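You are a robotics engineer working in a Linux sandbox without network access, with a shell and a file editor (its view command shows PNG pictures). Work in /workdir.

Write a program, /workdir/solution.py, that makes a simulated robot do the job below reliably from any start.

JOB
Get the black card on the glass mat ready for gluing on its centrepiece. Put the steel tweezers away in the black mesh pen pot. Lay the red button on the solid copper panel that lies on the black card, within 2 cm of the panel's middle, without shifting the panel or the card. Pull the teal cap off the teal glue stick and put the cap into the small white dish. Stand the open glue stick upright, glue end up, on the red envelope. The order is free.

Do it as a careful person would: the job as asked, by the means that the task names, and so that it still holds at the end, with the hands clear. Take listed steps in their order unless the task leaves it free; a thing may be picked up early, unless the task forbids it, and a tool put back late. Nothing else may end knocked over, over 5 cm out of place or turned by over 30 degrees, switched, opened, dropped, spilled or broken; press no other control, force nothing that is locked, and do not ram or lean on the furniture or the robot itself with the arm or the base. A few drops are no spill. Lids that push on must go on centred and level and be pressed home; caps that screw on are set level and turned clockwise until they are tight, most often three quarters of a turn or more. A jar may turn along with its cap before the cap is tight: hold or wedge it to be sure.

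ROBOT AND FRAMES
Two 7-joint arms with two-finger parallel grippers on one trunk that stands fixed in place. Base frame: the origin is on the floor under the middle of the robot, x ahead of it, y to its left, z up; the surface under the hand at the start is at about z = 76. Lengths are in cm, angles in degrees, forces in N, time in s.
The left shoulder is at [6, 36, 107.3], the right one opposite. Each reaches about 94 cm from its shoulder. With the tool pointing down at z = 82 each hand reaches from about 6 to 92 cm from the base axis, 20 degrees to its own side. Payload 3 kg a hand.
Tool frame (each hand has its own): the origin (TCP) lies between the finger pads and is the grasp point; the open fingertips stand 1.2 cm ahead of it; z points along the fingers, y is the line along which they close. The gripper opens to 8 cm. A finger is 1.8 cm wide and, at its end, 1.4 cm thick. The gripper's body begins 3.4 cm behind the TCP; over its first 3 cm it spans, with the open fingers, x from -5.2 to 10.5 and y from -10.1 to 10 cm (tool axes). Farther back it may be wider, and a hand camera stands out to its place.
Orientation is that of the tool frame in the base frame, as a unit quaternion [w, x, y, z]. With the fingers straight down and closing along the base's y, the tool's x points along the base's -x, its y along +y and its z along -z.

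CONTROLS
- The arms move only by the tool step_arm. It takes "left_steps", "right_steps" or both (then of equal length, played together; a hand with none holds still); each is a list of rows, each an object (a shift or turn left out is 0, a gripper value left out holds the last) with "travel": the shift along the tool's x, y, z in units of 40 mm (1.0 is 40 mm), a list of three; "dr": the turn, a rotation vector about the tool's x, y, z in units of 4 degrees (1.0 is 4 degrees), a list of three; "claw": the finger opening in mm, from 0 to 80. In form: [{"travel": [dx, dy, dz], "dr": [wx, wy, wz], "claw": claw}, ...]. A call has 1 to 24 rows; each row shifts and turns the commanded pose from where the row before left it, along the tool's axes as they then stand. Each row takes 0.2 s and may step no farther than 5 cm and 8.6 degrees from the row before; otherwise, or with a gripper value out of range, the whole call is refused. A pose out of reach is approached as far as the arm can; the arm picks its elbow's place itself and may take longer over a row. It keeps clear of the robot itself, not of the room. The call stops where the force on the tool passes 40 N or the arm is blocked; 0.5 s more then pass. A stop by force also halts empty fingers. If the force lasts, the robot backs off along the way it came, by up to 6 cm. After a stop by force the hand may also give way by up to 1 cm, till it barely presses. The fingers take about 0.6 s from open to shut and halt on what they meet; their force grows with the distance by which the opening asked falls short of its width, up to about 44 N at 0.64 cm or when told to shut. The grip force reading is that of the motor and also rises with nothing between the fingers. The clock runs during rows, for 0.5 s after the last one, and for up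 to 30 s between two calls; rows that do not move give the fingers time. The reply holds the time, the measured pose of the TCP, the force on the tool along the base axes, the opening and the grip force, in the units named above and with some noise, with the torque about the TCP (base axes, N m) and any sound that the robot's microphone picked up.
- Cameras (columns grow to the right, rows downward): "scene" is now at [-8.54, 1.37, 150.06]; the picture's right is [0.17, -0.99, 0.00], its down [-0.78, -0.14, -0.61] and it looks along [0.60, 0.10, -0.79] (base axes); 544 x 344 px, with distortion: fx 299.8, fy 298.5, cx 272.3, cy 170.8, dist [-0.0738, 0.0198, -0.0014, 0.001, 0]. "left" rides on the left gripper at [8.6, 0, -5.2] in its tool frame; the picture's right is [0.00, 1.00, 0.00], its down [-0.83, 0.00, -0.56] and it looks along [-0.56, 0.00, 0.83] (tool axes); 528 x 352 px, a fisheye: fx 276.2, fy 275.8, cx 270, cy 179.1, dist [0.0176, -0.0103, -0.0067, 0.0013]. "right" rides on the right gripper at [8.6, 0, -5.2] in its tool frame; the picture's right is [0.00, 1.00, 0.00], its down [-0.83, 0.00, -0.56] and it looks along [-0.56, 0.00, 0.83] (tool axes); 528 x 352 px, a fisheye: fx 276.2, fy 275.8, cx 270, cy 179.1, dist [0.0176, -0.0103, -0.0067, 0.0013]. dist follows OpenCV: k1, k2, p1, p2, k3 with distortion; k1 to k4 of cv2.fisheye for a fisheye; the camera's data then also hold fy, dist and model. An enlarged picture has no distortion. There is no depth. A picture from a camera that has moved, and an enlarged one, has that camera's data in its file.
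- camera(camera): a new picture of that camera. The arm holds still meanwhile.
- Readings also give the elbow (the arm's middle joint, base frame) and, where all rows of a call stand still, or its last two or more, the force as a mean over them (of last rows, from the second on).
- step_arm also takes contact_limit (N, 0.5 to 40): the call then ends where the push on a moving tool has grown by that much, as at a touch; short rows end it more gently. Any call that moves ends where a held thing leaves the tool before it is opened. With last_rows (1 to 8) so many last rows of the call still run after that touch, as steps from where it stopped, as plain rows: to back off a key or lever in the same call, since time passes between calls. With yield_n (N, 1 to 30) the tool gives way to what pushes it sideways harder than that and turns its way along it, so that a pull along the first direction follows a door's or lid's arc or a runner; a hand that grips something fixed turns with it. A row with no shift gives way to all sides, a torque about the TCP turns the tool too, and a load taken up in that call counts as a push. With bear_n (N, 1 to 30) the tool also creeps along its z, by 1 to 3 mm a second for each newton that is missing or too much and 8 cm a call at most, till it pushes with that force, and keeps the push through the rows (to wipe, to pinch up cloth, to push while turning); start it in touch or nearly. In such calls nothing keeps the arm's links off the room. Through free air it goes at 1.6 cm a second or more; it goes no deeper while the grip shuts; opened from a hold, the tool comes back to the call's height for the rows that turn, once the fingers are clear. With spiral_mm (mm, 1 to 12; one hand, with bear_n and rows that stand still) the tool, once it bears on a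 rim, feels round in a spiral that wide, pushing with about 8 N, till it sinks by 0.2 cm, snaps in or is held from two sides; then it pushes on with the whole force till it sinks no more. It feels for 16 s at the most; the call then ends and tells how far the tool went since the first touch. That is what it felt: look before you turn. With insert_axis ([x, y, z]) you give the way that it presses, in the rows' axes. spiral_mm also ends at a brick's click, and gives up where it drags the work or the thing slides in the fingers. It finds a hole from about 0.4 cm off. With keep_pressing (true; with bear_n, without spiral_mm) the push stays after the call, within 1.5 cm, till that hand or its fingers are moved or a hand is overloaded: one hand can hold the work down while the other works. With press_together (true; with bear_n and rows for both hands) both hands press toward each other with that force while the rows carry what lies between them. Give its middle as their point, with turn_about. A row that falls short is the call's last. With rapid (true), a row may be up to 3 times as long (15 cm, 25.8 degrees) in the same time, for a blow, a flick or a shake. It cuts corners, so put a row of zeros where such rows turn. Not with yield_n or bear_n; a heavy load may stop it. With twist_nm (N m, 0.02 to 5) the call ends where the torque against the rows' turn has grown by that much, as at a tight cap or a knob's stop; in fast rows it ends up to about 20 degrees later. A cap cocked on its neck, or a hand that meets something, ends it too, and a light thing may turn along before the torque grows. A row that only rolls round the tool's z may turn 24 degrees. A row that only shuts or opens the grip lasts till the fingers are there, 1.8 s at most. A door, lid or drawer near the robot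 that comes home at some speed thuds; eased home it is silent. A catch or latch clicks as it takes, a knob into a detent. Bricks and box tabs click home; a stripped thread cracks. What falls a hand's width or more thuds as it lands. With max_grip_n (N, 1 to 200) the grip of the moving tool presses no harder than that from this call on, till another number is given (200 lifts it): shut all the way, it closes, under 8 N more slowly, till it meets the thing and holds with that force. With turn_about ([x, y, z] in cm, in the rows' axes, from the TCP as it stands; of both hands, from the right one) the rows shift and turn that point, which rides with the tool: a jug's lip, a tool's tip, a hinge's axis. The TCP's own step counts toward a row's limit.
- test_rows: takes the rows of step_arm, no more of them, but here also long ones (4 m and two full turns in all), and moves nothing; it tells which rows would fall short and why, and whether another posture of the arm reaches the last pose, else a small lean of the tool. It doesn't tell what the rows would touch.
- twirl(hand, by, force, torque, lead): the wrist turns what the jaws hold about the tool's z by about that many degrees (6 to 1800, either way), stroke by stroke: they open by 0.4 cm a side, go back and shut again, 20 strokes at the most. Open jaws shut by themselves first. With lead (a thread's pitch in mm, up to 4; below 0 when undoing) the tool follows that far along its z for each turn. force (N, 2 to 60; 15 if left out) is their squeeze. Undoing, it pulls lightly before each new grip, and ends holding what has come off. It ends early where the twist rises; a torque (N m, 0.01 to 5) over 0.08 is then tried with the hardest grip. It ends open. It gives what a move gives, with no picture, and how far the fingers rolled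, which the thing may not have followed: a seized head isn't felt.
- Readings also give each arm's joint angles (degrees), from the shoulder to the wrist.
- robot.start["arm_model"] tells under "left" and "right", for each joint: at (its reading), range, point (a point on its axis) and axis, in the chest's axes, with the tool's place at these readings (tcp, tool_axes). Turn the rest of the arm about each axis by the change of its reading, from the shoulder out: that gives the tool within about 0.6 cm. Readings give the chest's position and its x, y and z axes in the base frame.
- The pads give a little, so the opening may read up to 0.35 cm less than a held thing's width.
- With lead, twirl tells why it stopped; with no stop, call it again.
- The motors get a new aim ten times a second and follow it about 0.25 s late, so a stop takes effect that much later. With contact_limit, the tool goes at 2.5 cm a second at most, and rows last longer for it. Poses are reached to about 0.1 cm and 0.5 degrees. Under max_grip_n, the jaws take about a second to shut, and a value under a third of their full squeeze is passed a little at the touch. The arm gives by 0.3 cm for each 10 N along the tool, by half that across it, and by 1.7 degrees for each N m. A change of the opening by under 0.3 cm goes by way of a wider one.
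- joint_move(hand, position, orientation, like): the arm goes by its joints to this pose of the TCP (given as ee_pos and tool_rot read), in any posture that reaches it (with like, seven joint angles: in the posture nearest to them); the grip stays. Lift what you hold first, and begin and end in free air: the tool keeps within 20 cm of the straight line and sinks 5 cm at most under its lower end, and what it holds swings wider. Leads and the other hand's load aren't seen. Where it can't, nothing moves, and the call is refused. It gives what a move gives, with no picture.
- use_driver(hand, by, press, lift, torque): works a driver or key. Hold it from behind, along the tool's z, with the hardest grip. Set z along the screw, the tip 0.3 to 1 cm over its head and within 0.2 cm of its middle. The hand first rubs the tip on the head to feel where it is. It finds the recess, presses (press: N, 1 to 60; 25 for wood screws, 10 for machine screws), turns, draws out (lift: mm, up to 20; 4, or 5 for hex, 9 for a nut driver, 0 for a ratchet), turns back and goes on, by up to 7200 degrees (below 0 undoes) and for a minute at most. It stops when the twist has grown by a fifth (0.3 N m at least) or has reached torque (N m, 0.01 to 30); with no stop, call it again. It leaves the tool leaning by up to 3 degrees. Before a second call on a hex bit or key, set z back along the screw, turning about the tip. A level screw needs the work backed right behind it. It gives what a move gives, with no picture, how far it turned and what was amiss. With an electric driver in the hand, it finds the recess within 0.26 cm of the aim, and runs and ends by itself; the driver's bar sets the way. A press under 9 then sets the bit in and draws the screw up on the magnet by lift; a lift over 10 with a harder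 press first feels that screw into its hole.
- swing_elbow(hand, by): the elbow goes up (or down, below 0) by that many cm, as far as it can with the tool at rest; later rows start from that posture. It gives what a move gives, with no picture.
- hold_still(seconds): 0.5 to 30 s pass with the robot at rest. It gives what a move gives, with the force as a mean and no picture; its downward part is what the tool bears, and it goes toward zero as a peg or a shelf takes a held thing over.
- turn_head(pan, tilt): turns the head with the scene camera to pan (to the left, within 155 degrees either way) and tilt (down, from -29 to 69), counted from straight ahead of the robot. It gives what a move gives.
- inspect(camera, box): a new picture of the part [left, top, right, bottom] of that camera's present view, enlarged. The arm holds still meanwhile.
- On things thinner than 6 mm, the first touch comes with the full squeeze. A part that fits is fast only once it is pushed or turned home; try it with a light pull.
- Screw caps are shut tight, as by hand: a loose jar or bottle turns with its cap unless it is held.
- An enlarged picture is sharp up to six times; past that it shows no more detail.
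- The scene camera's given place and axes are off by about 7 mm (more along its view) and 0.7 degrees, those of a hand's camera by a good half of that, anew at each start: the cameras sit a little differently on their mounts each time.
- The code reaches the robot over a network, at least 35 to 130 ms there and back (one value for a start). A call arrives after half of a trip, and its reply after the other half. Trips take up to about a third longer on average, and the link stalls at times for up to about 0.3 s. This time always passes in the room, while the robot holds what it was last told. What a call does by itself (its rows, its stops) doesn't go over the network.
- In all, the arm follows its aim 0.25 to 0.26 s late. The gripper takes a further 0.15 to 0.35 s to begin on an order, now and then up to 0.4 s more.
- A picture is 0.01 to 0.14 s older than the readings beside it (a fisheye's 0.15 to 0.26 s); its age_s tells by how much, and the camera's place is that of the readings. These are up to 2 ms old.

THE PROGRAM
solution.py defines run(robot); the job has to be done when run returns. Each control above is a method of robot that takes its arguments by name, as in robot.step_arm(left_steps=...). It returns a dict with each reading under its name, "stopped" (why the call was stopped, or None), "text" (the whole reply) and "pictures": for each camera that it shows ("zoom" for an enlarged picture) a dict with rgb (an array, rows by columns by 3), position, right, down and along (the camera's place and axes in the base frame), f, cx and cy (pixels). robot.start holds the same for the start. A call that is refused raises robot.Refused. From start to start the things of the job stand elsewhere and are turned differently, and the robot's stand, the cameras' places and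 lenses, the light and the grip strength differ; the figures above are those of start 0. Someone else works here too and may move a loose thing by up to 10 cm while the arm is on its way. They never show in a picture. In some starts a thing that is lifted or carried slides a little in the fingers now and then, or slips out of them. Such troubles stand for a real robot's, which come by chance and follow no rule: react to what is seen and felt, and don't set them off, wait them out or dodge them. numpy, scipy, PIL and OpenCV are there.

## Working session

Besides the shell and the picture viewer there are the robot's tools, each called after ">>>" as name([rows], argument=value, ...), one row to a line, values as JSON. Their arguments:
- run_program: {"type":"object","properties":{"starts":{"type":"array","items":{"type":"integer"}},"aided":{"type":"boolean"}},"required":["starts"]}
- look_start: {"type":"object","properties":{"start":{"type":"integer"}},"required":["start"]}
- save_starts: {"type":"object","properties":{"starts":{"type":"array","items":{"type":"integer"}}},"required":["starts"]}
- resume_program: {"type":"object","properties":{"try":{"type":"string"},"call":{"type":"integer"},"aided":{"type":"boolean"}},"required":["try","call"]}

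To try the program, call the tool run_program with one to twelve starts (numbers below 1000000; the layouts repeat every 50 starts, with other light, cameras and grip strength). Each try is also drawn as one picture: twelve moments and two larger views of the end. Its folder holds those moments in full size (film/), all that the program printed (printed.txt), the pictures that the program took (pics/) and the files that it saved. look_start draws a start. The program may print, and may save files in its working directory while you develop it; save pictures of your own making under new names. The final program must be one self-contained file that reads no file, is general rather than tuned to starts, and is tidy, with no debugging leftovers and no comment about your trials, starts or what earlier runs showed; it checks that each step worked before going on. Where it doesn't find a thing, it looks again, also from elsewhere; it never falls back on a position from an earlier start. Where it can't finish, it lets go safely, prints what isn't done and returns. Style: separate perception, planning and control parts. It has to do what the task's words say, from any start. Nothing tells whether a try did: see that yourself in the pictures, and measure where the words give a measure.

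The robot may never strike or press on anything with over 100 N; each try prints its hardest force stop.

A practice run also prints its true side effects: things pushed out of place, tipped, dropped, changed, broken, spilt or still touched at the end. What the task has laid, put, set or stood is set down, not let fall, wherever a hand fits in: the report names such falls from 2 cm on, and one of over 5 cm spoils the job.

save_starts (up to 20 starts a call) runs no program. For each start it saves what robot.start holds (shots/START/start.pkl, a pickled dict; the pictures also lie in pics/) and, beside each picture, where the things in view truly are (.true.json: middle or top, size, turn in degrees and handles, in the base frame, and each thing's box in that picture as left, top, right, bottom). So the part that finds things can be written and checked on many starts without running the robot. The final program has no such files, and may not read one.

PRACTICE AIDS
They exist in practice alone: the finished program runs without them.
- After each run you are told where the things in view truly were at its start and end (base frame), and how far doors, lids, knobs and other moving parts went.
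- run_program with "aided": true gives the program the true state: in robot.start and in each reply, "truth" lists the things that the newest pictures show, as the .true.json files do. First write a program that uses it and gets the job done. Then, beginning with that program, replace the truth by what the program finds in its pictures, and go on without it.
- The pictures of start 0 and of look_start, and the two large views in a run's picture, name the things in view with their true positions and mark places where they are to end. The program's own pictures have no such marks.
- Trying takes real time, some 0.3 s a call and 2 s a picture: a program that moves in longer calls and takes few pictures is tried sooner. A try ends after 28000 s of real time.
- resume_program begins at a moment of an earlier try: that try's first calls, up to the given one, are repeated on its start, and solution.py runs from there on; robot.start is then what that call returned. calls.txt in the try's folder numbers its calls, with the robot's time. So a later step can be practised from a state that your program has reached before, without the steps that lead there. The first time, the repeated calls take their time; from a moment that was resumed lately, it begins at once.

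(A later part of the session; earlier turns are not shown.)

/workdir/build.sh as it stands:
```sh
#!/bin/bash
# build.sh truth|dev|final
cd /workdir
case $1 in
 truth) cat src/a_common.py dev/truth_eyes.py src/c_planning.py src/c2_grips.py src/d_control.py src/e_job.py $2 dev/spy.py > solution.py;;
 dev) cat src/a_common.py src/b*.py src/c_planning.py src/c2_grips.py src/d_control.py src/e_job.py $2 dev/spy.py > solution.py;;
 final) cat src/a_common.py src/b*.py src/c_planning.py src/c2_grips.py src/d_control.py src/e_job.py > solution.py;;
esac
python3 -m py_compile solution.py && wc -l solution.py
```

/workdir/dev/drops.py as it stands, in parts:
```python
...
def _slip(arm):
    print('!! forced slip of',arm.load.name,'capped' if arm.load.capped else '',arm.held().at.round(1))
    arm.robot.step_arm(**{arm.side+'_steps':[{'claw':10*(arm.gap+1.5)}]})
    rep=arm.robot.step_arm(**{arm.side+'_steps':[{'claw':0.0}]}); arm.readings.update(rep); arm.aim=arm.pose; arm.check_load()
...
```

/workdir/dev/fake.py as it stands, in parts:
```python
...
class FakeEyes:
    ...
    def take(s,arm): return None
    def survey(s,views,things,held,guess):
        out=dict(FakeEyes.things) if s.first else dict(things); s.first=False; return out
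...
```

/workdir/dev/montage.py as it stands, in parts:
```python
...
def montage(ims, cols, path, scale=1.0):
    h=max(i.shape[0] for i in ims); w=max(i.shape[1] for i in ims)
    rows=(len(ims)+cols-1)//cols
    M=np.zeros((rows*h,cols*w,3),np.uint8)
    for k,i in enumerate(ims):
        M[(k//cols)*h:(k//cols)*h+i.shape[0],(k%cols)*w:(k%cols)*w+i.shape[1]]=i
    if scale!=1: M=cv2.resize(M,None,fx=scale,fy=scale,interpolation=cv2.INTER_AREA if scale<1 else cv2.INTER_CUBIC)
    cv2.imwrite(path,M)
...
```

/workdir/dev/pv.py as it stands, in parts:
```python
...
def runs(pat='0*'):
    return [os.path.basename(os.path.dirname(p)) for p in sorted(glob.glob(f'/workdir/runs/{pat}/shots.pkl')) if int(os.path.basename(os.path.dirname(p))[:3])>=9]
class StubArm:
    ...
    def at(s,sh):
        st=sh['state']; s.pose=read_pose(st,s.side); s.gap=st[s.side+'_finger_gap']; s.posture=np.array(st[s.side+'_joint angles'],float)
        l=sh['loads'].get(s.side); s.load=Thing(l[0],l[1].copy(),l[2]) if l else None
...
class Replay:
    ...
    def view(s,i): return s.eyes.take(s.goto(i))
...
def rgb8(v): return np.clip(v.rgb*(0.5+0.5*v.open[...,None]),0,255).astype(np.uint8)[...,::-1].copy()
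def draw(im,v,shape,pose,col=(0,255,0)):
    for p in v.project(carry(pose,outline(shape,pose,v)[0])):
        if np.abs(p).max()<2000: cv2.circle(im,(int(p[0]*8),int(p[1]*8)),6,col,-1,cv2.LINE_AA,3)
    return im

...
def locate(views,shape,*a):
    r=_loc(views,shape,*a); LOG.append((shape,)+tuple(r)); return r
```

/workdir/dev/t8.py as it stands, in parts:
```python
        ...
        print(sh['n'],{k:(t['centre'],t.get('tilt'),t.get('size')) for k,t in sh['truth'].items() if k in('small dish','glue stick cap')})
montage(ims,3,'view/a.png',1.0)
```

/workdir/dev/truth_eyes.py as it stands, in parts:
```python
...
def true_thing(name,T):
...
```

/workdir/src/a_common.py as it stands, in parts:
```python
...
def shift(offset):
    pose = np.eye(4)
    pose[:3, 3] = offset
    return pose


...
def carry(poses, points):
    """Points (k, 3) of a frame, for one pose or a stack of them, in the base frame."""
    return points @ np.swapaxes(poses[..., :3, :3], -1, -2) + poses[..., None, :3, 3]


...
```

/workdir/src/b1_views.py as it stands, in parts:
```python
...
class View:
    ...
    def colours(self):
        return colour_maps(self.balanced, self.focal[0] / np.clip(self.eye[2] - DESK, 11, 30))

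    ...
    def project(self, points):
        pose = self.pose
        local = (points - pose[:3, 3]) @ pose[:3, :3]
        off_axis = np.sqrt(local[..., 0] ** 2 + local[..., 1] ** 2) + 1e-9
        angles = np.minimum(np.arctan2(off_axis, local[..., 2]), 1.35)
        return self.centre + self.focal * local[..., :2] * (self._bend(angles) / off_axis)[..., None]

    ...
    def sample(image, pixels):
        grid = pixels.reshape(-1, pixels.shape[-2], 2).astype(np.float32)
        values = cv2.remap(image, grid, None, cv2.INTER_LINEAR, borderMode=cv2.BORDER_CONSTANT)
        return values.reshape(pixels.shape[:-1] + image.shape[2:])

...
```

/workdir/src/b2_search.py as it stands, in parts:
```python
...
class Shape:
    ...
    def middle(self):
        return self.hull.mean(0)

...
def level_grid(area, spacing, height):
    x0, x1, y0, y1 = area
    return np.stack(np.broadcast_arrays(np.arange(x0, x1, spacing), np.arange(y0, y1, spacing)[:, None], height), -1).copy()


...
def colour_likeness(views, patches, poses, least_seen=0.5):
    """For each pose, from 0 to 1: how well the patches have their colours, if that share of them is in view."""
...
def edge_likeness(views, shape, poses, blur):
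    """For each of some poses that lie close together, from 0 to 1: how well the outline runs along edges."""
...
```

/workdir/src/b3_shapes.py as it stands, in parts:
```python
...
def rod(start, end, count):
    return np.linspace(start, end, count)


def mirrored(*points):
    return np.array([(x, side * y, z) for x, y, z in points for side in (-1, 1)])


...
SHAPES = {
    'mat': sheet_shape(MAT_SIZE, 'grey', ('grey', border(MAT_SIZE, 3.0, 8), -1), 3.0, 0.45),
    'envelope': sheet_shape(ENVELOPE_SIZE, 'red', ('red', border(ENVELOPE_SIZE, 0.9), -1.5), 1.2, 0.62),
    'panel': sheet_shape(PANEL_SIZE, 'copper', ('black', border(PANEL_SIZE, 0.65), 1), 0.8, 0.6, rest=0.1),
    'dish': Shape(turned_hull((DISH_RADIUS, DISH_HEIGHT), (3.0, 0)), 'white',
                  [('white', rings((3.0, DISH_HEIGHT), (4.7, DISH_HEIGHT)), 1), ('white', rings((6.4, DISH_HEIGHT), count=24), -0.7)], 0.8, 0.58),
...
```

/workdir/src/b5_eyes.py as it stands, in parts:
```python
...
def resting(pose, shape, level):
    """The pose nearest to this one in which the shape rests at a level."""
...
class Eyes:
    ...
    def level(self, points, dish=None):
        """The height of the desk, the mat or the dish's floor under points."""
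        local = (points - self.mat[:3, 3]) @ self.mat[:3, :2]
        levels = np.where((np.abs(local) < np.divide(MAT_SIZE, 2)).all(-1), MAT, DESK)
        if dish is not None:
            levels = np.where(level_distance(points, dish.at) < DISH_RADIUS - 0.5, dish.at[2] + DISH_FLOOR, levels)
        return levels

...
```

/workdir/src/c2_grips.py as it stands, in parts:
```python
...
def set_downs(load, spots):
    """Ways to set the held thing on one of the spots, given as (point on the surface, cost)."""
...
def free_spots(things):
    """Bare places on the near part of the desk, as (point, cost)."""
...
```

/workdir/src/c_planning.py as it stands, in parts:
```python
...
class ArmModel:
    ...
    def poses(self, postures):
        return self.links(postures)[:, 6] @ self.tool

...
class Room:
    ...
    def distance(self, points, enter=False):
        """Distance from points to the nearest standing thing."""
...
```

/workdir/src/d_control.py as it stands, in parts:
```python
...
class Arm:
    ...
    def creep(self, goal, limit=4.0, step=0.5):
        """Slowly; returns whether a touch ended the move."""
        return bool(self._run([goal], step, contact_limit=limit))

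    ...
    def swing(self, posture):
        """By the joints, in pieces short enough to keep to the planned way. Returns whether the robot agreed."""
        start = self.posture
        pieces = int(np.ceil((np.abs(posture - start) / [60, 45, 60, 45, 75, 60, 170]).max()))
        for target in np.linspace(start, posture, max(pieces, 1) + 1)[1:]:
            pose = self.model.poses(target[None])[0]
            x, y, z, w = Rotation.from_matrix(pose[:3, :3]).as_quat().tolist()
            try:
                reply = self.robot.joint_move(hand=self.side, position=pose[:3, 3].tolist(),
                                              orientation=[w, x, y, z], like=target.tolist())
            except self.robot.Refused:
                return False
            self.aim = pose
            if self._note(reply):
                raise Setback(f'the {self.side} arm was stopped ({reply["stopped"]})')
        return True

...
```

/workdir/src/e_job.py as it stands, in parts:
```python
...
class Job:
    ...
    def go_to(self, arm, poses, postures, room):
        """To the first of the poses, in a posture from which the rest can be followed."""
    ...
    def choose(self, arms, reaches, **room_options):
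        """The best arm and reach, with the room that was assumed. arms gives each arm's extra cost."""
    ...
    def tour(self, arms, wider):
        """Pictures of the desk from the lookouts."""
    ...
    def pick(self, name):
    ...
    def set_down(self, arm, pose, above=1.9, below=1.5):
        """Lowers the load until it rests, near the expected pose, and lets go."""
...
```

```bash
cd /workdir && cat > dev/t19.py <<'E'
from pv import *
# t19.py shape run:call:x:y ... : best fit near a place in single shots, with the colour map
ims=[]; S=SHAPES[sys.argv[1]]
for a in sys.argv[2:]:
    r,n,x,y=a.split(':'); R=Replay(r); i=[k for k,sh in enumerate(R.shots) if sh['n']==int(n)][0]; v=R.view(i); x,y=float(x),float(y)
    pose,l=locate([v],S,(x-5,x+5,y-5,y+5),R.eyes.level)
    if pose is None: print(a,'none'); pose=shift((x,y,76.5))
    print(a,pose[:3,3].round(1),round(l,2),[colour_likeness([v],[p],pose[None])[0].round(2) for p in S.patches],edge_likeness([v],S,pose[None],0).round(2))
    c=v.project(carry(pose,S.middle[None]))[0]; rad=int(S.reach*1.3*v.focal[0]/v.distance(pose[:3,3]))
    for im in (draw(rgb8(v),v,S,pose),np.dstack([(v.colours[S.colour]*255).astype(np.uint8)]*3)):
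        ims.append(cv2.resize(cv2.getRectSubPix(im,(2*rad,2*rad),tuple(c)),(260,260)))
montage(ims,6,'view/a.png')
E
grep -B3 "locate steel" runs/013_start6/calls.log | grep camera | cut -d' ' -f1 | tr '\n' ' '; grep -n "locate steel" runs/013_start7/calls.log | cut -c1-90; dev/py dev/t19.py tweezers 013_start6:154:83:-31 013_start6:164:82:-30 013_start6:166:82:-36 013_start6:179:77.5:-25 013_start6:186:77.5:-29 013_start6:82:76.5:-7
```

```text
82 84 154 157 162 164 166 169 174 177 179 183 186 188 192 195 197 200 205 210 212 215 217 220 223 225 227 32:     locate steel 7.0 60 [ 71.58 -17.48  76.78] 0.70 / 0.62
80:     locate steel 7.0 60 [ 71.58 -17.48  76.78] 0.79 / 0.62
127:     locate steel 7.0 60 [ 71.73 -17.23  76.78] 0.79 / 0.62
175:     locate steel 7.0 60 [ 71.58 -17.38  76.78] 0.78 / 0.62
218:     locate steel 7.0 60 [ 71.57 -17.17  76.78] 0.84 / 0.62
223:     locate steel 7.0 60 [ 71.61 -17.12  76.78] 0.82 / 0.62
273:     locate steel 7.0 60 [78.57 27.   76.78] 0.56 / 0.62
305:     locate steel 7.0 60 [78.88 28.15 76.78] 0.58 / 0.62
315:     locate steel 7.0 60 [78.88 28.15 76.78] 0.58 / 0.62
327:     locate steel 7.0 60 [78.2  22.1  76.78] 0.59 / 0.62
357:     locate steel 7.0 60 [78.81 28.61 76.78] 0.63 / 0.62
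438:     locate steel 7.0 60 [54.84 -0.87 76.78] 0.57 / 0.62
472:     locate steel 7.0 60 [78.87 28.15 76.78] 0.67 / 0.62
536:     locate steel 7.0 60 [78.94 28.1  76.78] 0.62 / 0.62
570:     locate steel 7.0 60 [78.93 28.1  76.78] 0.66 / 0.62
013_start6:154:83:-31 [ 83.3 -31.4  76.3] 0.65 [np.float64(0.52), np.float64(1.0), np.float64(0.97), np.float64(1.0)] [0.3]
013_start6:164:82:-30 [ 82.4 -30.   76.3] 0.69 [np.float64(0.71), np.float64(0.86), np.float64(0.87), np.float64(0.91)] [0.39]
013_start6:166:82:-36 [ 82.4 -35.7  76.3] 0.73 [np.float64(0.84), np.float64(0.86), np.float64(0.93), np.float64(1.0)] [0.38]
013_start6:179:77.5:-25 [ 77.5 -26.1  76.3] 0.69 [np.float64(0.84), np.float64(1.0), np.float64(0.97), np.float64(0.89)] [0.29]
013_start6:186:77.5:-29 [ 77.5 -28.9  76.3] 0.68 [np.float64(0.7), np.float64(0.75), np.float64(0.93), np.float64(0.88)] [0.4]
013_start6:82:76.5:-7 [76.6 -7.1 76.8] 0.74 [np.float64(0.94), np.float64(0.87), np.float64(0.97), np.float64(0.86)] [0.4]
```

View /workdir/view/a.png

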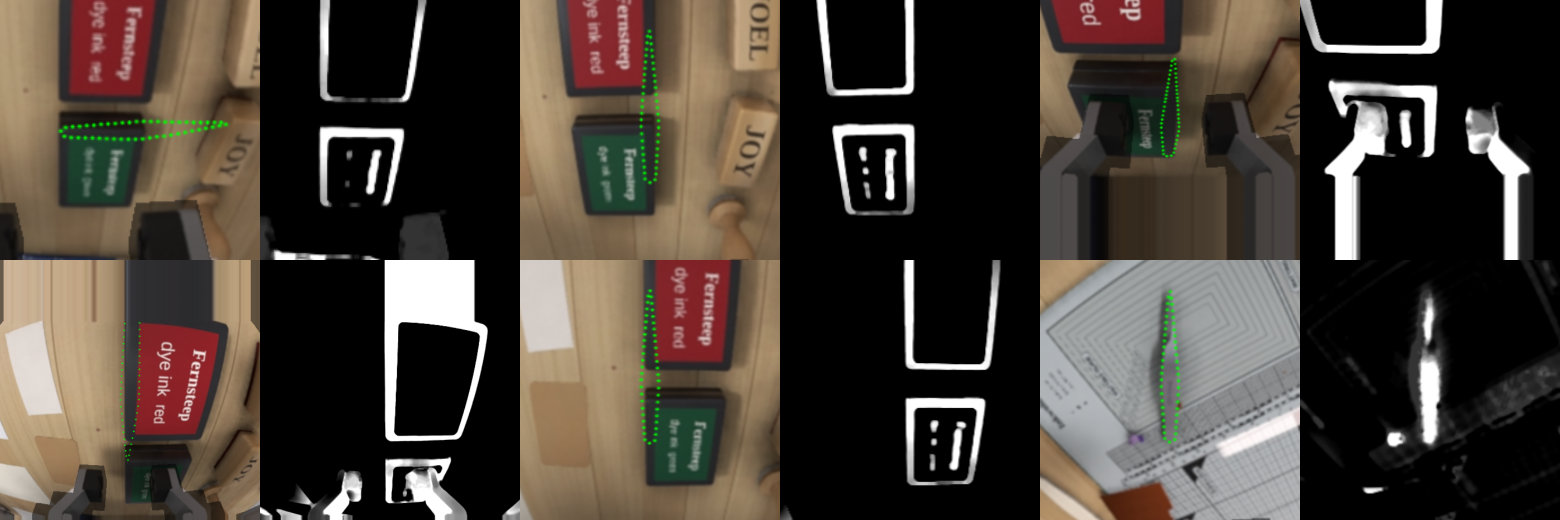

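```bash
cd /workdir && sed -n '1,/^class Eyes/p' dev/truth_eyes.py; cat > dev/t20.py <<'E'
from pv import *
# t20.py truename radius run:from:to ... : crops round a thing
ims=[]; name=sys.argv[1]; rad0=float(sys.argv[2])
for a in sys.argv[3:]:
    r,n0,n1=a.split(':'); R=Replay(r); last=None
    for i,sh in enumerate(R.shots):
        t=sh['truth'].get(name)
        if t and int(n0)<=sh['n']<=int(n1):
            v=R.view(i); c=np.array(t['centre'],float); px=v.project(c[None])[0]
            if v.distance(c)>33 or not(10<px[0]<518 and 10<px[1]<342): continue
            if t['centre']!=last: print(a,sh['n'],{k:t[k] for k in t if k not in('box','name')}); last=t['centre']
            rad=int(rad0*v.focal[0]/v.distance(c))
            im=cv2.resize(cv2.getRectSubPix(np.clip(v.balanced*170,0,255).astype(np.uint8)[...,::-1].copy(),(2*rad,2*rad),tuple(px)),(170,170),interpolation=cv2.INTER_CUBIC)
            ims.append(cv2.putText(im,f'{r[9:]}:{sh["n"]}',(2,12),0,0.4,(0,255,255)))
montage(ims,9,'view/a.png')
E
dev/py dev/t20.py "glue stick cap" 3.2 012_start0:120:157 013_start8:218:243 013_start8:254:275 013_start7:273:321 013_start6:240:260
```

```text
# ---- dev: truth in place of perception
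import pickle, time
np.set_printoptions(precision=2,suppress=True,linewidth=200)
TRUE_NAMES={'button':'button','tweezers':'steel craft tweezers','pot':'pen pot','stick':'glue stick','cap':'glue stick cap','dish':'small dish','panel':'copper spacer panel','envelope':'red envelope'}
def true_thing(name,T):
    t=T.get(TRUE_NAMES[name])
    if t is None: return None
    c=np.array(t['centre'],float); foot=t['foot_top_z'][0]
    if name=='tweezers': return Thing(name,shift(c)@turn(Z,t['yaw']+180))
    if name=='cap': return Thing(name,shift(c))
    if name=='envelope': return Thing(name,shift([c[0],c[1],foot])@turn(Z,t['yaw']))
    th=Thing(name,shift([c[0],c[1],foot]))
    if name=='stick':
        cap=T.get('glue stick cap'); th.capped=cap is None or np.linalg.norm(np.array(cap['centre'])-c)<4.2
    if name=='pot':
        for col in ('red','yellow'):
            a,b=T.get(col+' gel pen'),T.get(col+' gel pen cap')
            if a is None: continue
            a0=np.array(a['centre'])
            d=unit(np.array(b['centre'])-a0) if b else heading(a['yaw'])*np.sin(np.radians(a['tilt']))+Z*np.cos(np.radians(a['tilt']))
            th.pens.append((a0-6.7*d,a0+7.3*d))
    return th
class Eyes:
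012_start0:120:157 120 {'centre': [38.2, -20.0, 77.6], 'size': [2.5, 2.5, 3.3], 'yaw': -56.0, 'tilt': 0, 'foot_top_z': [76.0, 79.3]}
012_start0:120:157 147 {'centre': [38.0, -22.6, 77.2], 'size': [2.5, 2.5, 3.3], 'yaw': -32.0, 'tilt': 90, 'foot_top_z': [75.5, 78.8]}
013_start8:218:243 220 {'centre': [50.9, 6.5, 77.7], 'size': [2.5, 2.5, 3.3], 'yaw': 22.0, 'tilt': 90, 'foot_top_z': [76.1, 79.4]}
013_start8:254:275 254 {'centre': [52.8, -19.9, 78.5], 'size': [2.5, 2.5, 3.3], 'yaw': 0.0, 'tilt': 90, 'foot_top_z': [76.8, 80.1]}
013_start7:273:321 288 {'centre': [47.7, -7.1, 78.2], 'size': [2.5, 2.5, 3.3], 'yaw': 154.0, 'tilt': 1, 'foot_top_z': [76.5, 79.9]}
013_start6:240:260 255 {'centre': [55.3, -15.7, 77.8], 'size': [2.5, 2.5, 3.3], 'yaw': 65.0, 'tilt': 90, 'foot_top_z': [76.3, 79.2]}
```

View /workdir/view/a.png

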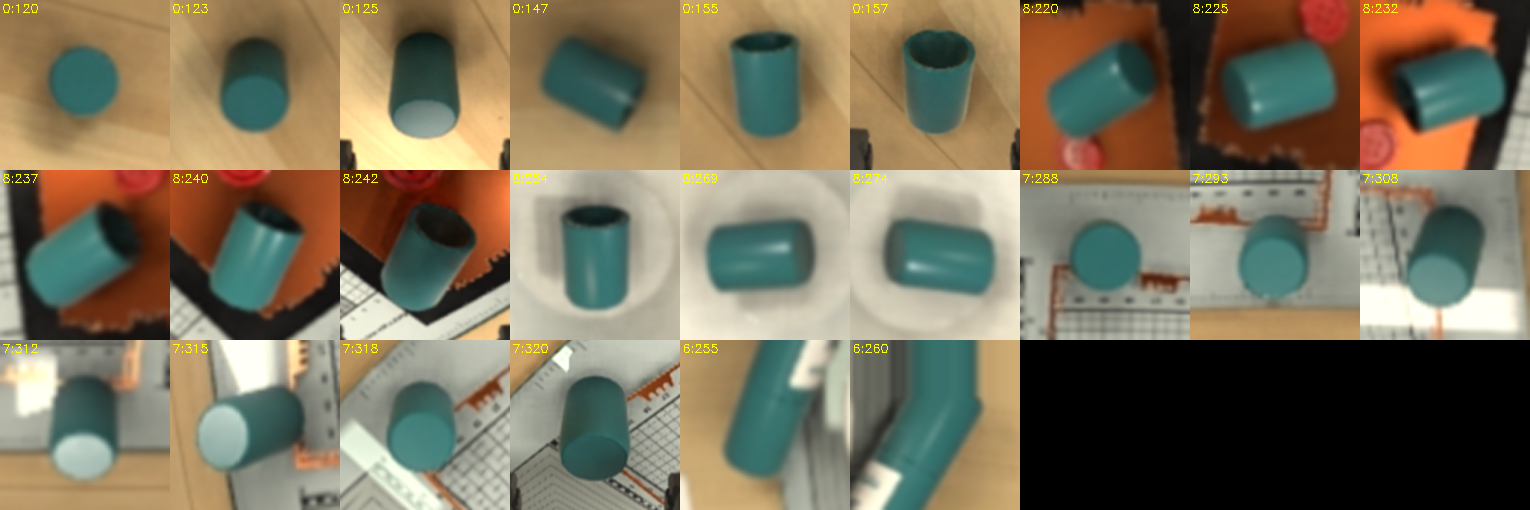

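```bash
cd /workdir && cat > dev/collect.py <<'E'

# ---- dev: lays button and tweezers on other backgrounds and takes pictures
def _work(s):
    s.survey()
    real=s.look_again
    def lay(name,spots):
        s.pick(name); arm=[a for a in s.arms if a.load][0]
        s.look_again=lambda arm,n:(s.eyes.take(arm),True)[1]
        _,reach,room=s.choose({arm:0.0},set_downs(arm.load,spots))
        s.go_to(arm,reach.poses,reach.postures,room); arm.creep(reach.poses[1]); s.set_down(arm,reach.poses[2])
        th=s.things[name]; th.pose=resting(th.pose,SHAPES[name],s.eyes.level(th.at))
    env=s.things['envelope']
    lay('button',[(carry(env.pose,np.array([[4,2.5,0]]))[0],0)])
    lay('tweezers',free_spots(s.things)); s.tour(s.arms,False)
    lay('button',[(carry(env.pose,np.array([[-7.7,-2.5,0]]))[0],0)])
    lay('tweezers',[(carry(env.pose,np.array([[1,0,0]]))[0],0)]); s.tour(s.arms,False)
    lay('button',[(s.things['panel'].at+np.array([0,-6.4,0]),0)])
    lay('tweezers',[(s.things['panel'].at+np.array([1,3,0]),0)]); s.tour(s.arms,False)
    lay('tweezers',[(s.things['panel'].at+np.array([3,20,0]),0)]); s.tour(s.arms,False)
    s.pick('tweezers')
Job.work=_work; Job.finish=lambda s:None
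E
./build.sh dev dev/collect.py
```

```text
1928 solution.py
```

>>> run_program(starts=[9,11,13], aided=true)

```text
start 9: the program crashed; ended at 86 s after 32 calls; force stops 0; side effects: none; picture: runs/014_start9/film.png
truly, at the start (base frame, cm): steel craft tweezers middle [71.6, -7.1, 76.8], turned -122.0 degrees; pen pot middle [29.5, -13.5, 80.9], turned 23.0 degrees; button middle [42.0, 16.5, 76.2], turned 93.0 degrees; copper spacer panel middle [53.7, 14.5, 76.6], turned -93.0 degrees; glue stick middle [40.0, -13.0, 80.3], turned -90.0 degrees; small dish middle [51.4, -8.3, 77.7], turned 143.0 degrees; red envelope middle [28.3, 25.8, 76.0], turned 59.0 degrees; yellow gel pen cap middle [33.0, -12.6, 86.8], turned 22.0 degrees; red gel pen cap middle [32.6, -11.6, 86.7], turned 23.0 degrees; glue stick cap middle [40.0, -13.0, 84.1], turned -90.0 degrees; yellow gel pen middle [30.4, -13.7, 82.3], turned 22.0 degrees; red gel pen middle [30.0, -12.7, 82.3], turned 23.0 degrees; clear glue cap middle [67.7, 26.1, 78.1], turned -90.0 degrees; black card panel middle [53.7, 14.7, 76.5], turned -94.0 degrees; glass craft mat middle [64.1, 14.7, 76.2], turned -90.0 degrees; copper offcut middle [71.3, 35.5, 76.6], turned 70.0 degrees
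truly, at the end (base frame, cm): steel craft tweezers middle [71.6, -7.1, 76.8], turned -122.0 degrees; pen pot middle [29.5, -13.5, 80.9], turned 23.0 degrees; button middle [42.0, 16.5, 76.2], turned 93.0 degrees; copper spacer panel middle [53.7, 14.5, 76.6], turned -93.0 degrees; glue stick middle [40.0, -13.0, 80.3], turned -90.0 degrees; small dish middle [51.4, -8.3, 77.7], turned 143.0 degrees; red envelope middle [28.3, 25.8, 76.0], turned 59.0 degrees; black card panel middle [53.7, 14.7, 76.5], turned -94.0 degrees; copper art deco frame middle [54.6, 4.6, 76.5], turned -95.0 degrees; craft glue bottle middle [37.7, -57.0, 77.5], turned -90.0 degrees; glass craft mat middle [64.1, 14.7, 76.2], turned -90.0 degrees; red gel pen cap middle [32.6, -11.6, 86.7], turned 23.0 degrees; clear glue cap middle [67.7, 26.1, 78.1], turned -90.0 degrees; glue stick cap middle [40.0, -13.0, 84.1], turned -90.0 degrees; yellow gel pen cap middle [33.0, -12.6, 86.8], turned 22.0 degrees; white insert paper middle [54.0, -60.5, 76.0]
truly, parts that move: sliding press bed slides from 0 (shut) to 170 (open) mm: 0 at the start, 0 to 0 on the way, 0 at the end; press crank turns from 0 (shut) to 360 (open) degrees: 0 at the start, 0 to 0 on the way, 0 at the end; tweezer leg turns from 0 (shut) to 4 (open) degrees: -0 at the start, -0 to -0 on the way, -0 at the end
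cpu 30.6
Traceback (most recent call last):
  File "solution.py", line 1923, in run
    spy.job=job=Job(spy); job.work(); job.finish()
                          ~~~~~~~~^^
  File "solution.py", line 1850, in _work
    lay('button',[(carry(env.pose,np.array([[4,2.5,0]]))[0],0)])
    ~~~^^^^^^^^^^^^^^^^^^^^^^^^^^^^^^^^^^^^^^^^^^^^^^^^^^^^^^^^^
  File "solution.py", line 1844, in lay
    s.pick(name); arm=[a for a in s.arms if a.load][0]
    ~~~~~~^^^^^^
  File "solution.py", line 1681, in pick
    raise Setback(f'missed the {name}')
<run_path>.Setback: missed the button

start 11: the program crashed; ended at 422 s after 202 calls; force stops 0; side effects: tweezers is still touched; tweezers leg is still touched; picture: runs/014_start11/film.png
truly, at the start (base frame, cm): steel craft tweezers middle [71.6, -7.1, 76.8], turned -122.0 degrees; pen pot middle [25.4, -19.4, 80.9], turned 88.0 degrees; button middle [40.9, 30.4, 76.2], turned 109.0 degrees; copper spacer panel middle [53.7, 14.5, 76.6], turned -93.0 degrees; glue stick middle [40.0, -13.0, 80.3], turned -90.0 degrees; small dish middle [54.8, -7.3, 77.7], turned 178.0 degrees; red envelope middle [28.5, 24.0, 76.0], turned -154.0 degrees; glue stick cap middle [40.0, -13.0, 84.1], turned -90.0 degrees; yellow gel pen cap middle [26.1, -15.9, 86.8], turned 87.0 degrees; red gel pen cap middle [25.0, -15.8, 86.7], turned 88.0 degrees; yellow gel pen middle [26.0, -18.7, 82.3], turned 87.0 degrees; red gel pen middle [24.9, -18.7, 82.3], turned 88.0 degrees; white background panel middle [56.5, -25.0, 76.0], turned -92.0 degrees; clear glue cap middle [67.7, 26.1, 78.1], turned -90.0 degrees; cream greeting label middle [65.5, -23.5, 76.0], turned -87.0 degrees; cream card base middle [52.5, -40.5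, 76.0], turned -88.0 degrees
truly, at the end (base frame, cm): steel craft tweezers middle [54.4, 18.3, 84.4], turned -75.0 degrees; pen pot middle [25.4, -19.4, 80.9], turned 88.0 degrees; button middle [53.5, 8.2, 76.7], turned 34.0 degrees; copper spacer panel middle [53.6, 14.5, 76.6], turned -93.0 degrees; glue stick middle [40.0, -13.0, 80.3], turned -90.0 degrees; small dish middle [54.8, -7.3, 77.7], turned 178.0 degrees; red envelope middle [28.5, 24.0, 76.0], turned -154.0 degrees; tweezer leg middle [54.3, 18.7, 84.7], turned to -0.0 degrees (shut 0.0, open 4.0); black card panel middle [53.7, 14.7, 76.5], turned -94.0 degrees; glass craft mat middle [64.1, 14.7, 76.2], turned -90.0 degrees; copper art deco frame middle [54.6, 4.7, 76.5], turned -94.0 degrees; clear glue cap middle [67.7, 26.1, 78.1], turned -90.0 degrees; narrow copper tree tier middle [72.9, 21.3, 76.6], turned -43.0 degrees; copper tree base middle [73.0, 21.0, 76.6], turned -63.0 degrees; wide copper tree tier middle [73.5, 22.2, 76.5], turned -30.0 degrees; copper tree top middle [75.2, 19.4, 76.5], turned -63.0 degrees
truly, parts that move: sliding press bed slides from 0 (shut) to 170 (open) mm: 0 at the start, 0 to 0 on the way, 0 at the end; press crank turns from 0 (shut) to 360 (open) degrees: 0 at the start, 0 to 0 on the way, 0 at the end; tweezer leg turns from 0 (shut) to 4 (open) degrees: -0 at the start, -0 to -0 on the way, -0 at the end
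[31] holding the button
[39] set the button down
[51] holding the tweezers
[58] set the tweezers down
[89] holding the button
[97] set the button down
[106] holding the tweezers
[113] set the tweezers down
[144] holding the button
[152] set the button down
[164] holding the tweezers
[171] set the tweezers down
[202] holding the tweezers
cpu 62.7
Traceback (most recent call last):
  File "solution.py", line 1923, in run
    spy.job=job=Job(spy); job.work(); job.finish()
                          ~~~~~~~~^^
  File "solution.py", line 1856, in _work
    lay('tweezers',[(s.things['panel'].at+np.array([3,20,0]),0)]); s.tour(s.arms,False)
    ~~~^^^^^^^^^^^^^^^^^^^^^^^^^^^^^^^^^^^^^^^^^^^^^^^^^^^^^^^^^^
  File "solution.py", line 1846, in lay
    _,reach,room=s.choose({arm:0.0},set_downs(arm.load,spots))
                 ~~~~~~~~^^^^^^^^^^^^^^^^^^^^^^^^^^^^^^^^^^^^^
  File "solution.py", line 1566, in choose
    raise Setback('no way to reach it clear of other things')
<run_path>.Setback: no way to reach it clear of other things

start 13: the program crashed; ended at 419 s after 205 calls; force stops 0; side effects: tweezers is still touched; tweezers leg is still touched; picture: runs/014_start13/film.png
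truly, at the start (base frame, cm): steel craft tweezers middle [71.6, -7.1, 76.8], turned -122.0 degrees; pen pot middle [28.7, -7.0, 80.9], turned 160.0 degrees; button middle [37.3, 35.3, 76.2], turned 46.0 degrees; copper spacer panel middle [53.7, 14.5, 76.6], turned -93.0 degrees; glue stick middle [40.0, -13.0, 80.3], turned -90.0 degrees; small dish middle [53.8, -7.9, 77.7], turned -98.0 degrees; red envelope middle [34.6, 19.4, 76.0], turned -155.0 degrees; glue stick cap middle [40.0, -13.0, 84.1], turned -90.0 degrees; red gel pen cap middle [25.2, -6.3, 86.7], turned 160.0 degrees; yellow gel pen cap middle [25.5, -5.3, 86.8], turned 160.0 degrees; red gel pen middle [27.8, -7.3, 82.3], turned 160.0 degrees; yellow gel pen middle [28.2, -6.2, 82.3], turned 160.0 degrees; clear glue cap middle [67.7, 26.1, 78.1], turned -90.0 degrees; white background panel middle [56.5, -25.0, 76.0], turned -92.0 degrees; black card panel middle [53.7, 14.7, 76.5], turned -94.0 degrees; glass craft mat middle [64.1, 14.7, 76.2], turned -90.0 degrees
truly, at the end (base frame, cm): steel craft tweezers middle [54.7, 17.4, 84.4], turned -75.0 degrees; pen pot middle [28.7, -7.0, 80.9], turned 160.0 degrees; button middle [53.7, 8.1, 76.7], turned -16.0 degrees; copper spacer panel middle [53.5, 14.5, 76.6], turned -93.0 degrees; glue stick middle [40.0, -13.0, 80.3], turned -90.0 degrees; small dish middle [53.8, -7.9, 77.7], turned -98.0 degrees; red envelope middle [34.6, 19.5, 76.0], turned -155.0 degrees; tweezer leg middle [54.6, 17.8, 84.7], turned to -0.0 degrees (shut 0.0, open 4.0); black card panel middle [53.6, 14.7, 76.5], turned -94.0 degrees; glass craft mat middle [64.1, 14.7, 76.2], turned -90.0 degrees; copper art deco frame middle [54.6, 4.6, 76.5], turned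 -95.0 degrees; clear glue cap middle [67.7, 26.1, 78.1], turned -90.0 degrees; narrow copper tree tier middle [72.9, 21.3, 76.6], turned -43.0 degrees; copper tree base middle [73.0, 21.0, 76.6], turned -63.0 degrees; wide copper tree tier middle [73.5, 22.2, 76.5], turned -30.0 degrees; copper tree top middle [75.2, 19.4, 76.5], turned -63.0 degrees
truly, parts that move: sliding press bed slides from 0 (shut) to 170 (open) mm: 0 at the start, 0 to 0 on the way, 0 at the end; press crank turns from 0 (shut) to 360 (open) degrees: 0 at the start, 0 to 0 on the way, 0 at the end; tweezer leg turns from 0 (shut) to 4 (open) degrees: -0 at the start, -0 to -0 on the way, -0 at the end
[31] holding the button
[39] set the button down
[51] holding the tweezers
[58] set the tweezers down
[89] holding the button
[97] set the button down
[109] holding the tweezers
[116] set the tweezers down
[147] holding the button
[155] set the button down
[167] holding the tweezers
[174] set the tweezers down
[205] holding the tweezers
cpu 61.7
Traceback (most recent call last):
  File "solution.py", line 1923, in run
    spy.job=job=Job(spy); job.work(); job.finish()
                          ~~~~~~~~^^
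  File "solution.py", line 1856, in _work
    lay('tweezers',[(s.things['panel'].at+np.array([3,20,0]),0)]); s.tour(s.arms,False)
    ~~~^^^^^^^^^^^^^^^^^^^^^^^^^^^^^^^^^^^^^^^^^^^^^^^^^^^^^^^^^^
  File "solution.py", line 1846, in lay
    _,reach,room=s.choose({arm:0.0},set_downs(arm.load,spots))
                 ~~~~~~~~^^^^^^^^^^^^^^^^^^^^^^^^^^^^^^^^^^^^^
  File "solution.py", line 1566, in choose
    raise Setback('no way to reach it clear of other things')
<run_path>.Setback: no way to reach it clear of other things
```

```bash
cd /workdir && tail -22 runs/014_start9/calls.log | grep -v "locate [bt]" | cut -c1-260 | sed 's/step_arm //; s/joint_move /JM /'; dev/py dev/t20.py "button" 2.5 014_start11:39:150 014_start13:39:150 014_start11:152:200 | cut -c1-80; cp view/a.png view/b.png;  dev/py dev/t20.py "steel craft tweezers" 7.5 014_start11:58:200 014_start13:58:203 | cut -c1-100
```

```text
     locate white 5.6 1 [51.48 -8.3  76.5 ] 0.84 / 0.58
     locate red 9.9 18 [28.18 25.72 76.  ] 0.91 / 0.62
     locate copper 7.0 18 [53.73 14.45 76.6 ] 0.87 / 0.60
     locate red 1.1 1 [41.98 16.45 76.  ] 0.81 / 0.55
     locate steel 7.0 60 [71.5  -7.49 76.78] 0.68 / 0.62
22 t=65.0 lay>pick>home_in>open left [36.0, 53.96, 100.01] gap 4.18 F [-0.7, 0.9, -0.1] J [-25, -30, -6, 160, -4, 51, -28]  
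23 t=68.6 JM swing>travel><genexpr>>swing right [35.97, -54.05, 100.01] gap 8.0 F [0.0, -0.4, 0.2] J [-24, -30, -7, 160, -4, 51, -28]  
24 t=70.5 JM swing>travel><genexpr>>swing left [41.95, 16.39, 91.22] gap 4.18 F [-0.3, 0.7, -0.1] J [11, -7, 18, 154, 4, 33, -64]  
25 t=70.5 camera home_in>look_again>close_look>take
     locate red 1.1 1 [41.98 16.4  76.  ] 0.89 / 0.55
26 t=76.4 lay>pick>home_in>creep left [42.01, 16.49, 80.62] gap 4.18 F [0.3, -0.8, 0.5] J [13, 13, 13, 153, -12, 14, -53]  
27 t=76.4 camera home_in>look_again>close_look>take
     locate red 1.1 1 [41.98 16.3  76.  ] 0.80 / 0.55
28 t=78.9 _work>lay>pick>creep left [41.98, 16.34, 77.98] gap 4.18 F [-1.1, 1.1, -0.3] J [16, 18, 10, 152, -16, 11, -50]  
29 t=80.4 lay>pick>feel_down>creep left [41.98, 16.33, 77.72] gap 4.18 F [0.3, -0.5, -1.1] J [16, 18, 9, 152, -16, 10, -49] stopped in row 5 (left hand): the force on the tool changed by as much as was asked; the commanded pose now lies on the row's l
30 t=82.1 _work>lay>pick>grip left [42.01, 16.34, 77.73] gap 0.01 F [-1.6, -0.5, -0.2] J [16, 18, 9, 152, -16, 10, -49]  
31 t=83.2 lay>pick>back_off>open left [42.01, 16.34, 77.73] gap 4.19 F [0.0, -0.7, -0.8] J [16, 18, 9, 152, -16, 10, -49]  
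32 t=85.7 pick>back_off>retreat>move left [41.92, 16.42, 89.66] gap 4.19 F [0.5, -0.6, -0.4] J [10, -5, 19, 155, 3, 30, -64]  
014_start11:39:150 39 {'centre': [30.7, 28.1, 76.2], 'size': [2.2, 2.1, 0.4], 'y
014_start11:39:150 97 {'centre': [22.3, 18.6, 76.2], 'size': [2.2, 2.1, 0.4], 'y
014_start13:39:150 39 {'centre': [37.0, 23.5, 76.2], 'size': [2.2, 2.1, 0.4], 'y
014_start13:39:150 97 {'centre': [28.3, 14.0, 76.2], 'size': [2.2, 2.1, 0.4], 'y
014_start11:152:200 152 {'centre': [53.5, 8.2, 76.7], 'size': [2.2, 2.1, 0.4], '
014_start11:58:200 58 {'centre': [27.5, 4.4, 76.3], 'size': [12.0, 1.3, 0.5], 'yaw': -45.0, 'tilt': 
014_start11:58:200 113 {'centre': [28.9, 24.9, 76.3], 'size': [12.0, 1.3, 0.5], 'yaw': -60.0, 'tilt'
014_start11:58:200 171 {'centre': [54.3, 18.3, 76.8], 'size': [12.0, 1.3, 0.5], 'yaw': -75.0, 'tilt'
014_start13:58:203 58 {'centre': [38.0, 4.0, 76.3], 'size': [12.0, 1.3, 0.5], 'yaw': -90.0, 'tilt': 
014_start13:58:203 116 {'centre': [35.4, 19.9, 76.3], 'size': [12.0, 1.3, 0.5], 'yaw': -60.0, 'tilt'
014_start13:58:203 161 {'centre': [35.4, 20.0, 76.3], 'size': [12.0, 1.3, 0.5], 'yaw': -60.0, 'tilt'
014_start13:58:203 174 {'centre': [54.7, 17.2, 76.8], 'size': [12.0, 1.3, 0.5], 'yaw': -75.0, 'tilt'
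```

View /workdir/view/b.png

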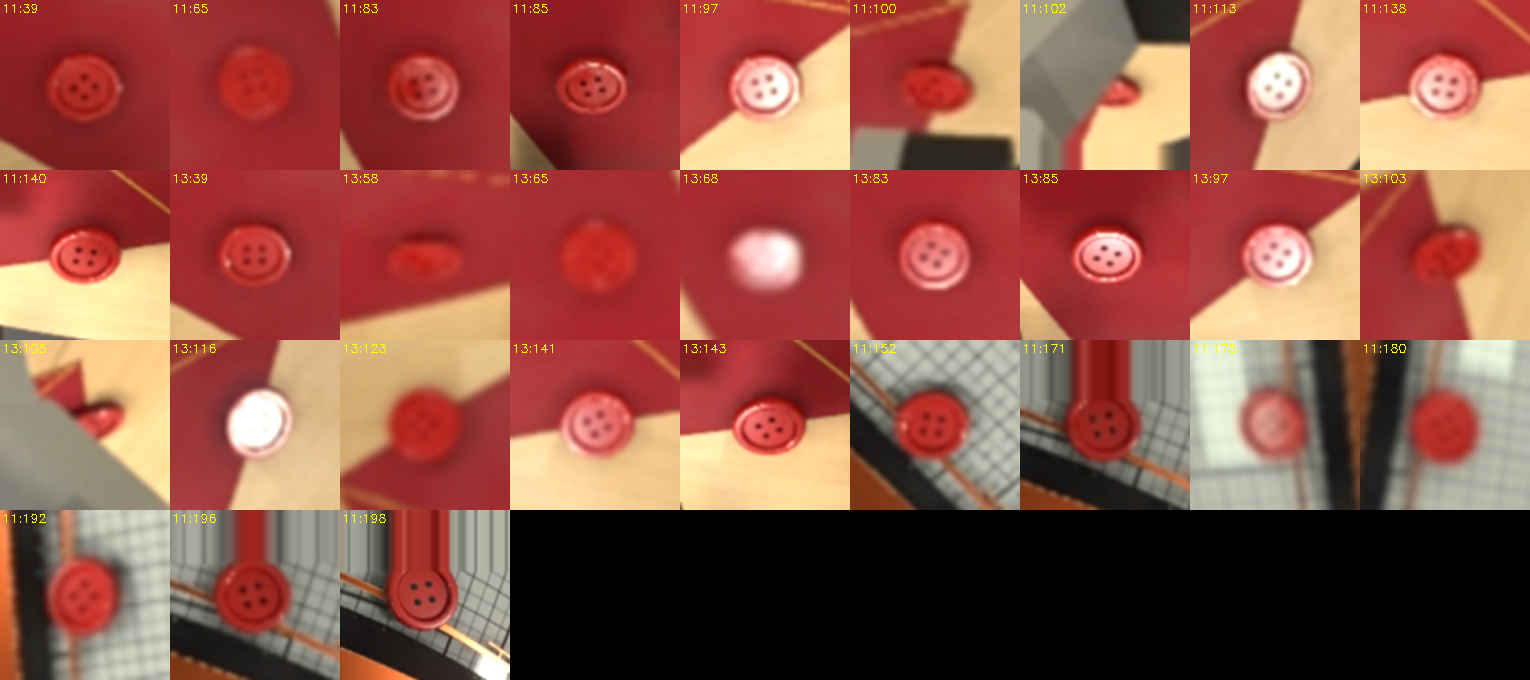

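View /workdir/view/a.png

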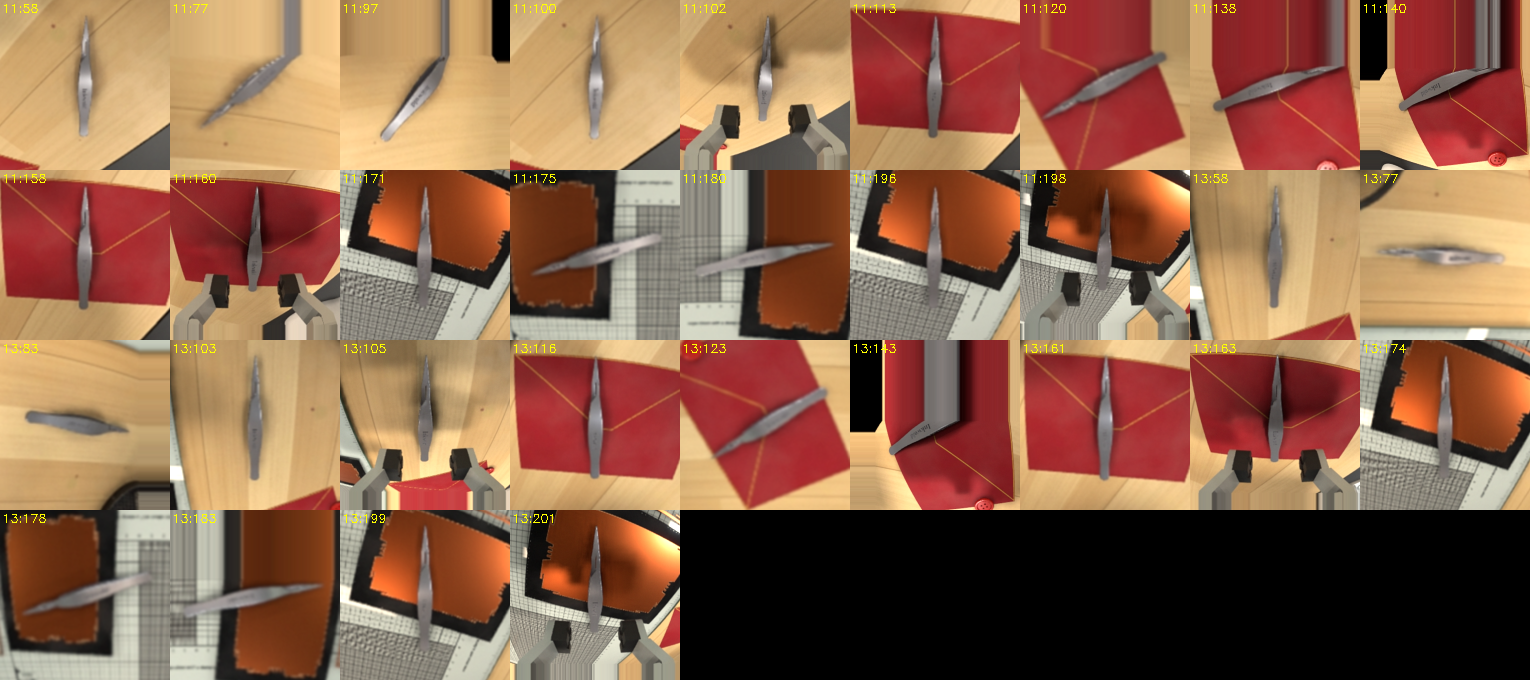

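```bash
cd /workdir && cat > dev/t21.py <<'E'
from pv import *
import matplotlib
E
dev/py -c "import matplotlib" 2>&1 | tail -1; cat > dev/t21.py <<'E'
from pv import *
# colour of the tweezers and of look-alikes, by run
body=np.vstack([mirrored(*rod((-1.5,0.15,0.2),(5,0.1,0),10))])
def feats(v,pts):
    px=v.project(pts); ok=v.sample(v.open,px[None])[0]>0.99
    c=v.sample(v.balanced,px[None])[0][ok]
    if len(c)<8: return None
    return [np.median(c.mean(1)),np.median(np.log(c[:,0]/c[:,1])),np.median(np.log(c[:,2]/c[:,1]))]
def show(n,a):
    a=np.array([x for x in a if x is not None])
    return f'{n} n{len(a)} '+(' '.join('[%.2f %.2f %.2f]'%tuple(np.percentile(a[:,k],[5,50,95])) for k in range(3)) if len(a) else '')
for r in runs('01[1-4]*'):
    R=Replay(r); mat=R.eyes.mat[:3,3]; on=[];off=[];ink=[];m=[]
    for i,sh in enumerate(R.shots):
        t=sh['truth'].get('steel craft tweezers')
        if t and t['centre'][2]<77 and not any(l[0]=='tweezers' for l in sh['loads'].values()):
            th=true_thing('tweezers',sh['truth']); v=R.view(i)
            if v.distance(th.at)<36:
                (on if th.at[2]>76.6 else off).append(feats(v,carry(th.pose,body)))
                if th.at[0]>65:
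                    m.append(feats(v,carry(th.pose,body+2.5*Y)))
                    k=v.project(level_grid((mat[0]+7,mat[0]+14,mat[1]-48,mat[1]-36),0.15,77.8).reshape(1,-1,3))
                    s=(v.sample(v.colours['steel'],k)[0]>0.6)&(v.sample(v.open,k)[0]>0.9)
                    ink.append(feats(v,level_grid((mat[0]+7,mat[0]+14,mat[1]-48,mat[1]-36),0.15,77.8).reshape(-1,3)[s]) if s.sum()>8 else None)
    print(r[2:],show('on',on),'|',show('ink',ink),'|',show('mat',m),'|',show('off',off) if off else '',flush=True)
E
dev/py dev/t21.py | sed 's/0\././g'
```

```text
ModuleNotFoundError: No module named 'matplotlib'
1_start12 on n3 [.60 .68 .70] [.05 .06 .07] [-.03 -.03 -.02] | ink n1 [.25 .25 .25] [.07 .07 .07] [-.10 -.10 -.10] | mat n3 [.90 .94 .97] [-.02 -.01 -.01] [-.09 -.09 -.08] | 
1_start21 on n3 [.60 .68 .68] [.05 .06 .07] [-.03 -.03 -.02] | ink n1 [.25 .25 .25] [.07 .07 .07] [-.10 -.10 -.10] | mat n3 [.92 .95 .98] [-.02 -.01 -.01] [-.09 -.08 -.08] | 
2_start0 on n3 [.59 .66 .71] [.05 .06 .06] [-.02 -.02 -.02] | ink n1 [.29 .29 .29] [.04 .04 .04] [-.09 -.09 -.09] | mat n3 [.88 .94 .97] [-.02 -.02 -.02] [-.09 -.08 -.08] | 
2_start1 on n3 [.59 .70 .75] [.04 .05 .05] [-.02 -.02 -.01] | ink n1 [.25 .25 .25] [-.08 -.08 -.08] [-.16 -.16 -.16] | mat n3 [.90 .91 .94] [-.03 -.03 -.03] [-.09 -.08 -.08] | 
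2_start2 on n3 [.60 .68 .70] [.04 .05 .05] [-.03 -.03 -.02] | ink n1 [.26 .26 .26] [.03 .03 .03] [-.10 -.10 -.10] | mat n3 [.92 .95 .95] [-.03 -.03 -.02] [-.09 -.09 -.08] | 
2_start3 on n3 [.60 .70 .73] [.05 .06 .07] [-.04 -.04 -.03] | ink n2 [.26 .26 .26] [.05 .05 .05] [-.10 -.09 -.09] | mat n3 [.92 .92 .99] [-.01 -.01 -.01] [-.10 -.10 -.09] | 
2_start4 on n3 [.58 .66 .67] [.04 .05 .05] [-.03 -.03 -.02] | ink n2 [.24 .25 .26] [.05 .06 .06] [-.09 -.08 -.08] | mat n3 [.89 .92 .96] [-.03 -.03 -.02] [-.09 -.09 -.08] | 
2_start5 on n3 [.64 .68 .69] [.05 .05 .06] [-.02 -.02 -.01] | ink n1 [.30 .30 .30] [.03 .03 .03] [-.08 -.08 -.08] | mat n3 [.88 .94 .99] [-.03 -.03 -.02] [-.07 -.07 -.07] | 
3_start6 on n4 [.58 .64 .69] [.05 .06 .07] [-.03 -.03 -.03] | ink n3 [.26 .29 .29] [.04 .05 .05] [-.09 -.08 -.07] | mat n4 [.93 .94 .97] [-.01 -.01 -.01] [-.10 -.10 -.10] | 
3_start7 on n6 [.59 .60 .69] [.04 .04 .06] [-.03 -.03 -.03] | ink n4 [.23 .23 .23] [.05 .05 .06] [-.10 -.10 -.09] | mat n6 [.92 .93 .97] [-.02 -.02 -.01] [-.10 -.10 -.10] | 
3_start8 on n7 [.58 .64 .70] [.02 .06 .06] [-.03 -.03 -.01] | ink n4 [.21 .21 .24] [.06 .06 .07] [-.10 -.09 -.08] | mat n7 [.87 .90 .97] [-.02 -.02 -.02] [-.10 -.10 -.09] | 
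4_start11 on n8 [.62 .68 .93] [.05 .06 .07] [-.03 -.02 -.01] | ink n1 [.25 .25 .25] [.04 .04 .04] [-.08 -.08 -.08] | mat n3 [.87 .94 1.02] [-.02 -.01 -.01] [-.09 -.09 -.09] | off n13 [.57 .73 .90] [.03 .06 .07] [-.05 -.02 -.00]
4_start13 on n8 [.63 .69 .85] [.04 .06 .06] [-.04 -.02 -.01] | ink n1 [.26 .26 .26] [.02 .02 .02] [-.08 -.08 -.08] | mat n3 [.87 .94 .94] [-.02 -.02 -.02] [-.10 -.10 -.10] | off n15 [.61 .69 .98] [-.01 .03 .07] [-.04 -.01 .02]
4_start9 on n1 [.61 .61 .61] [.04 .04 .04] [-.02 -.02 -.02] | ink n1 [.27 .27 .27] [.03 .03 .03] [-.09 -.09 -.09] | mat n1 [.95 .95 .95] [-.02 -.02 -.02] [-.08 -.08 -.08] | 
```

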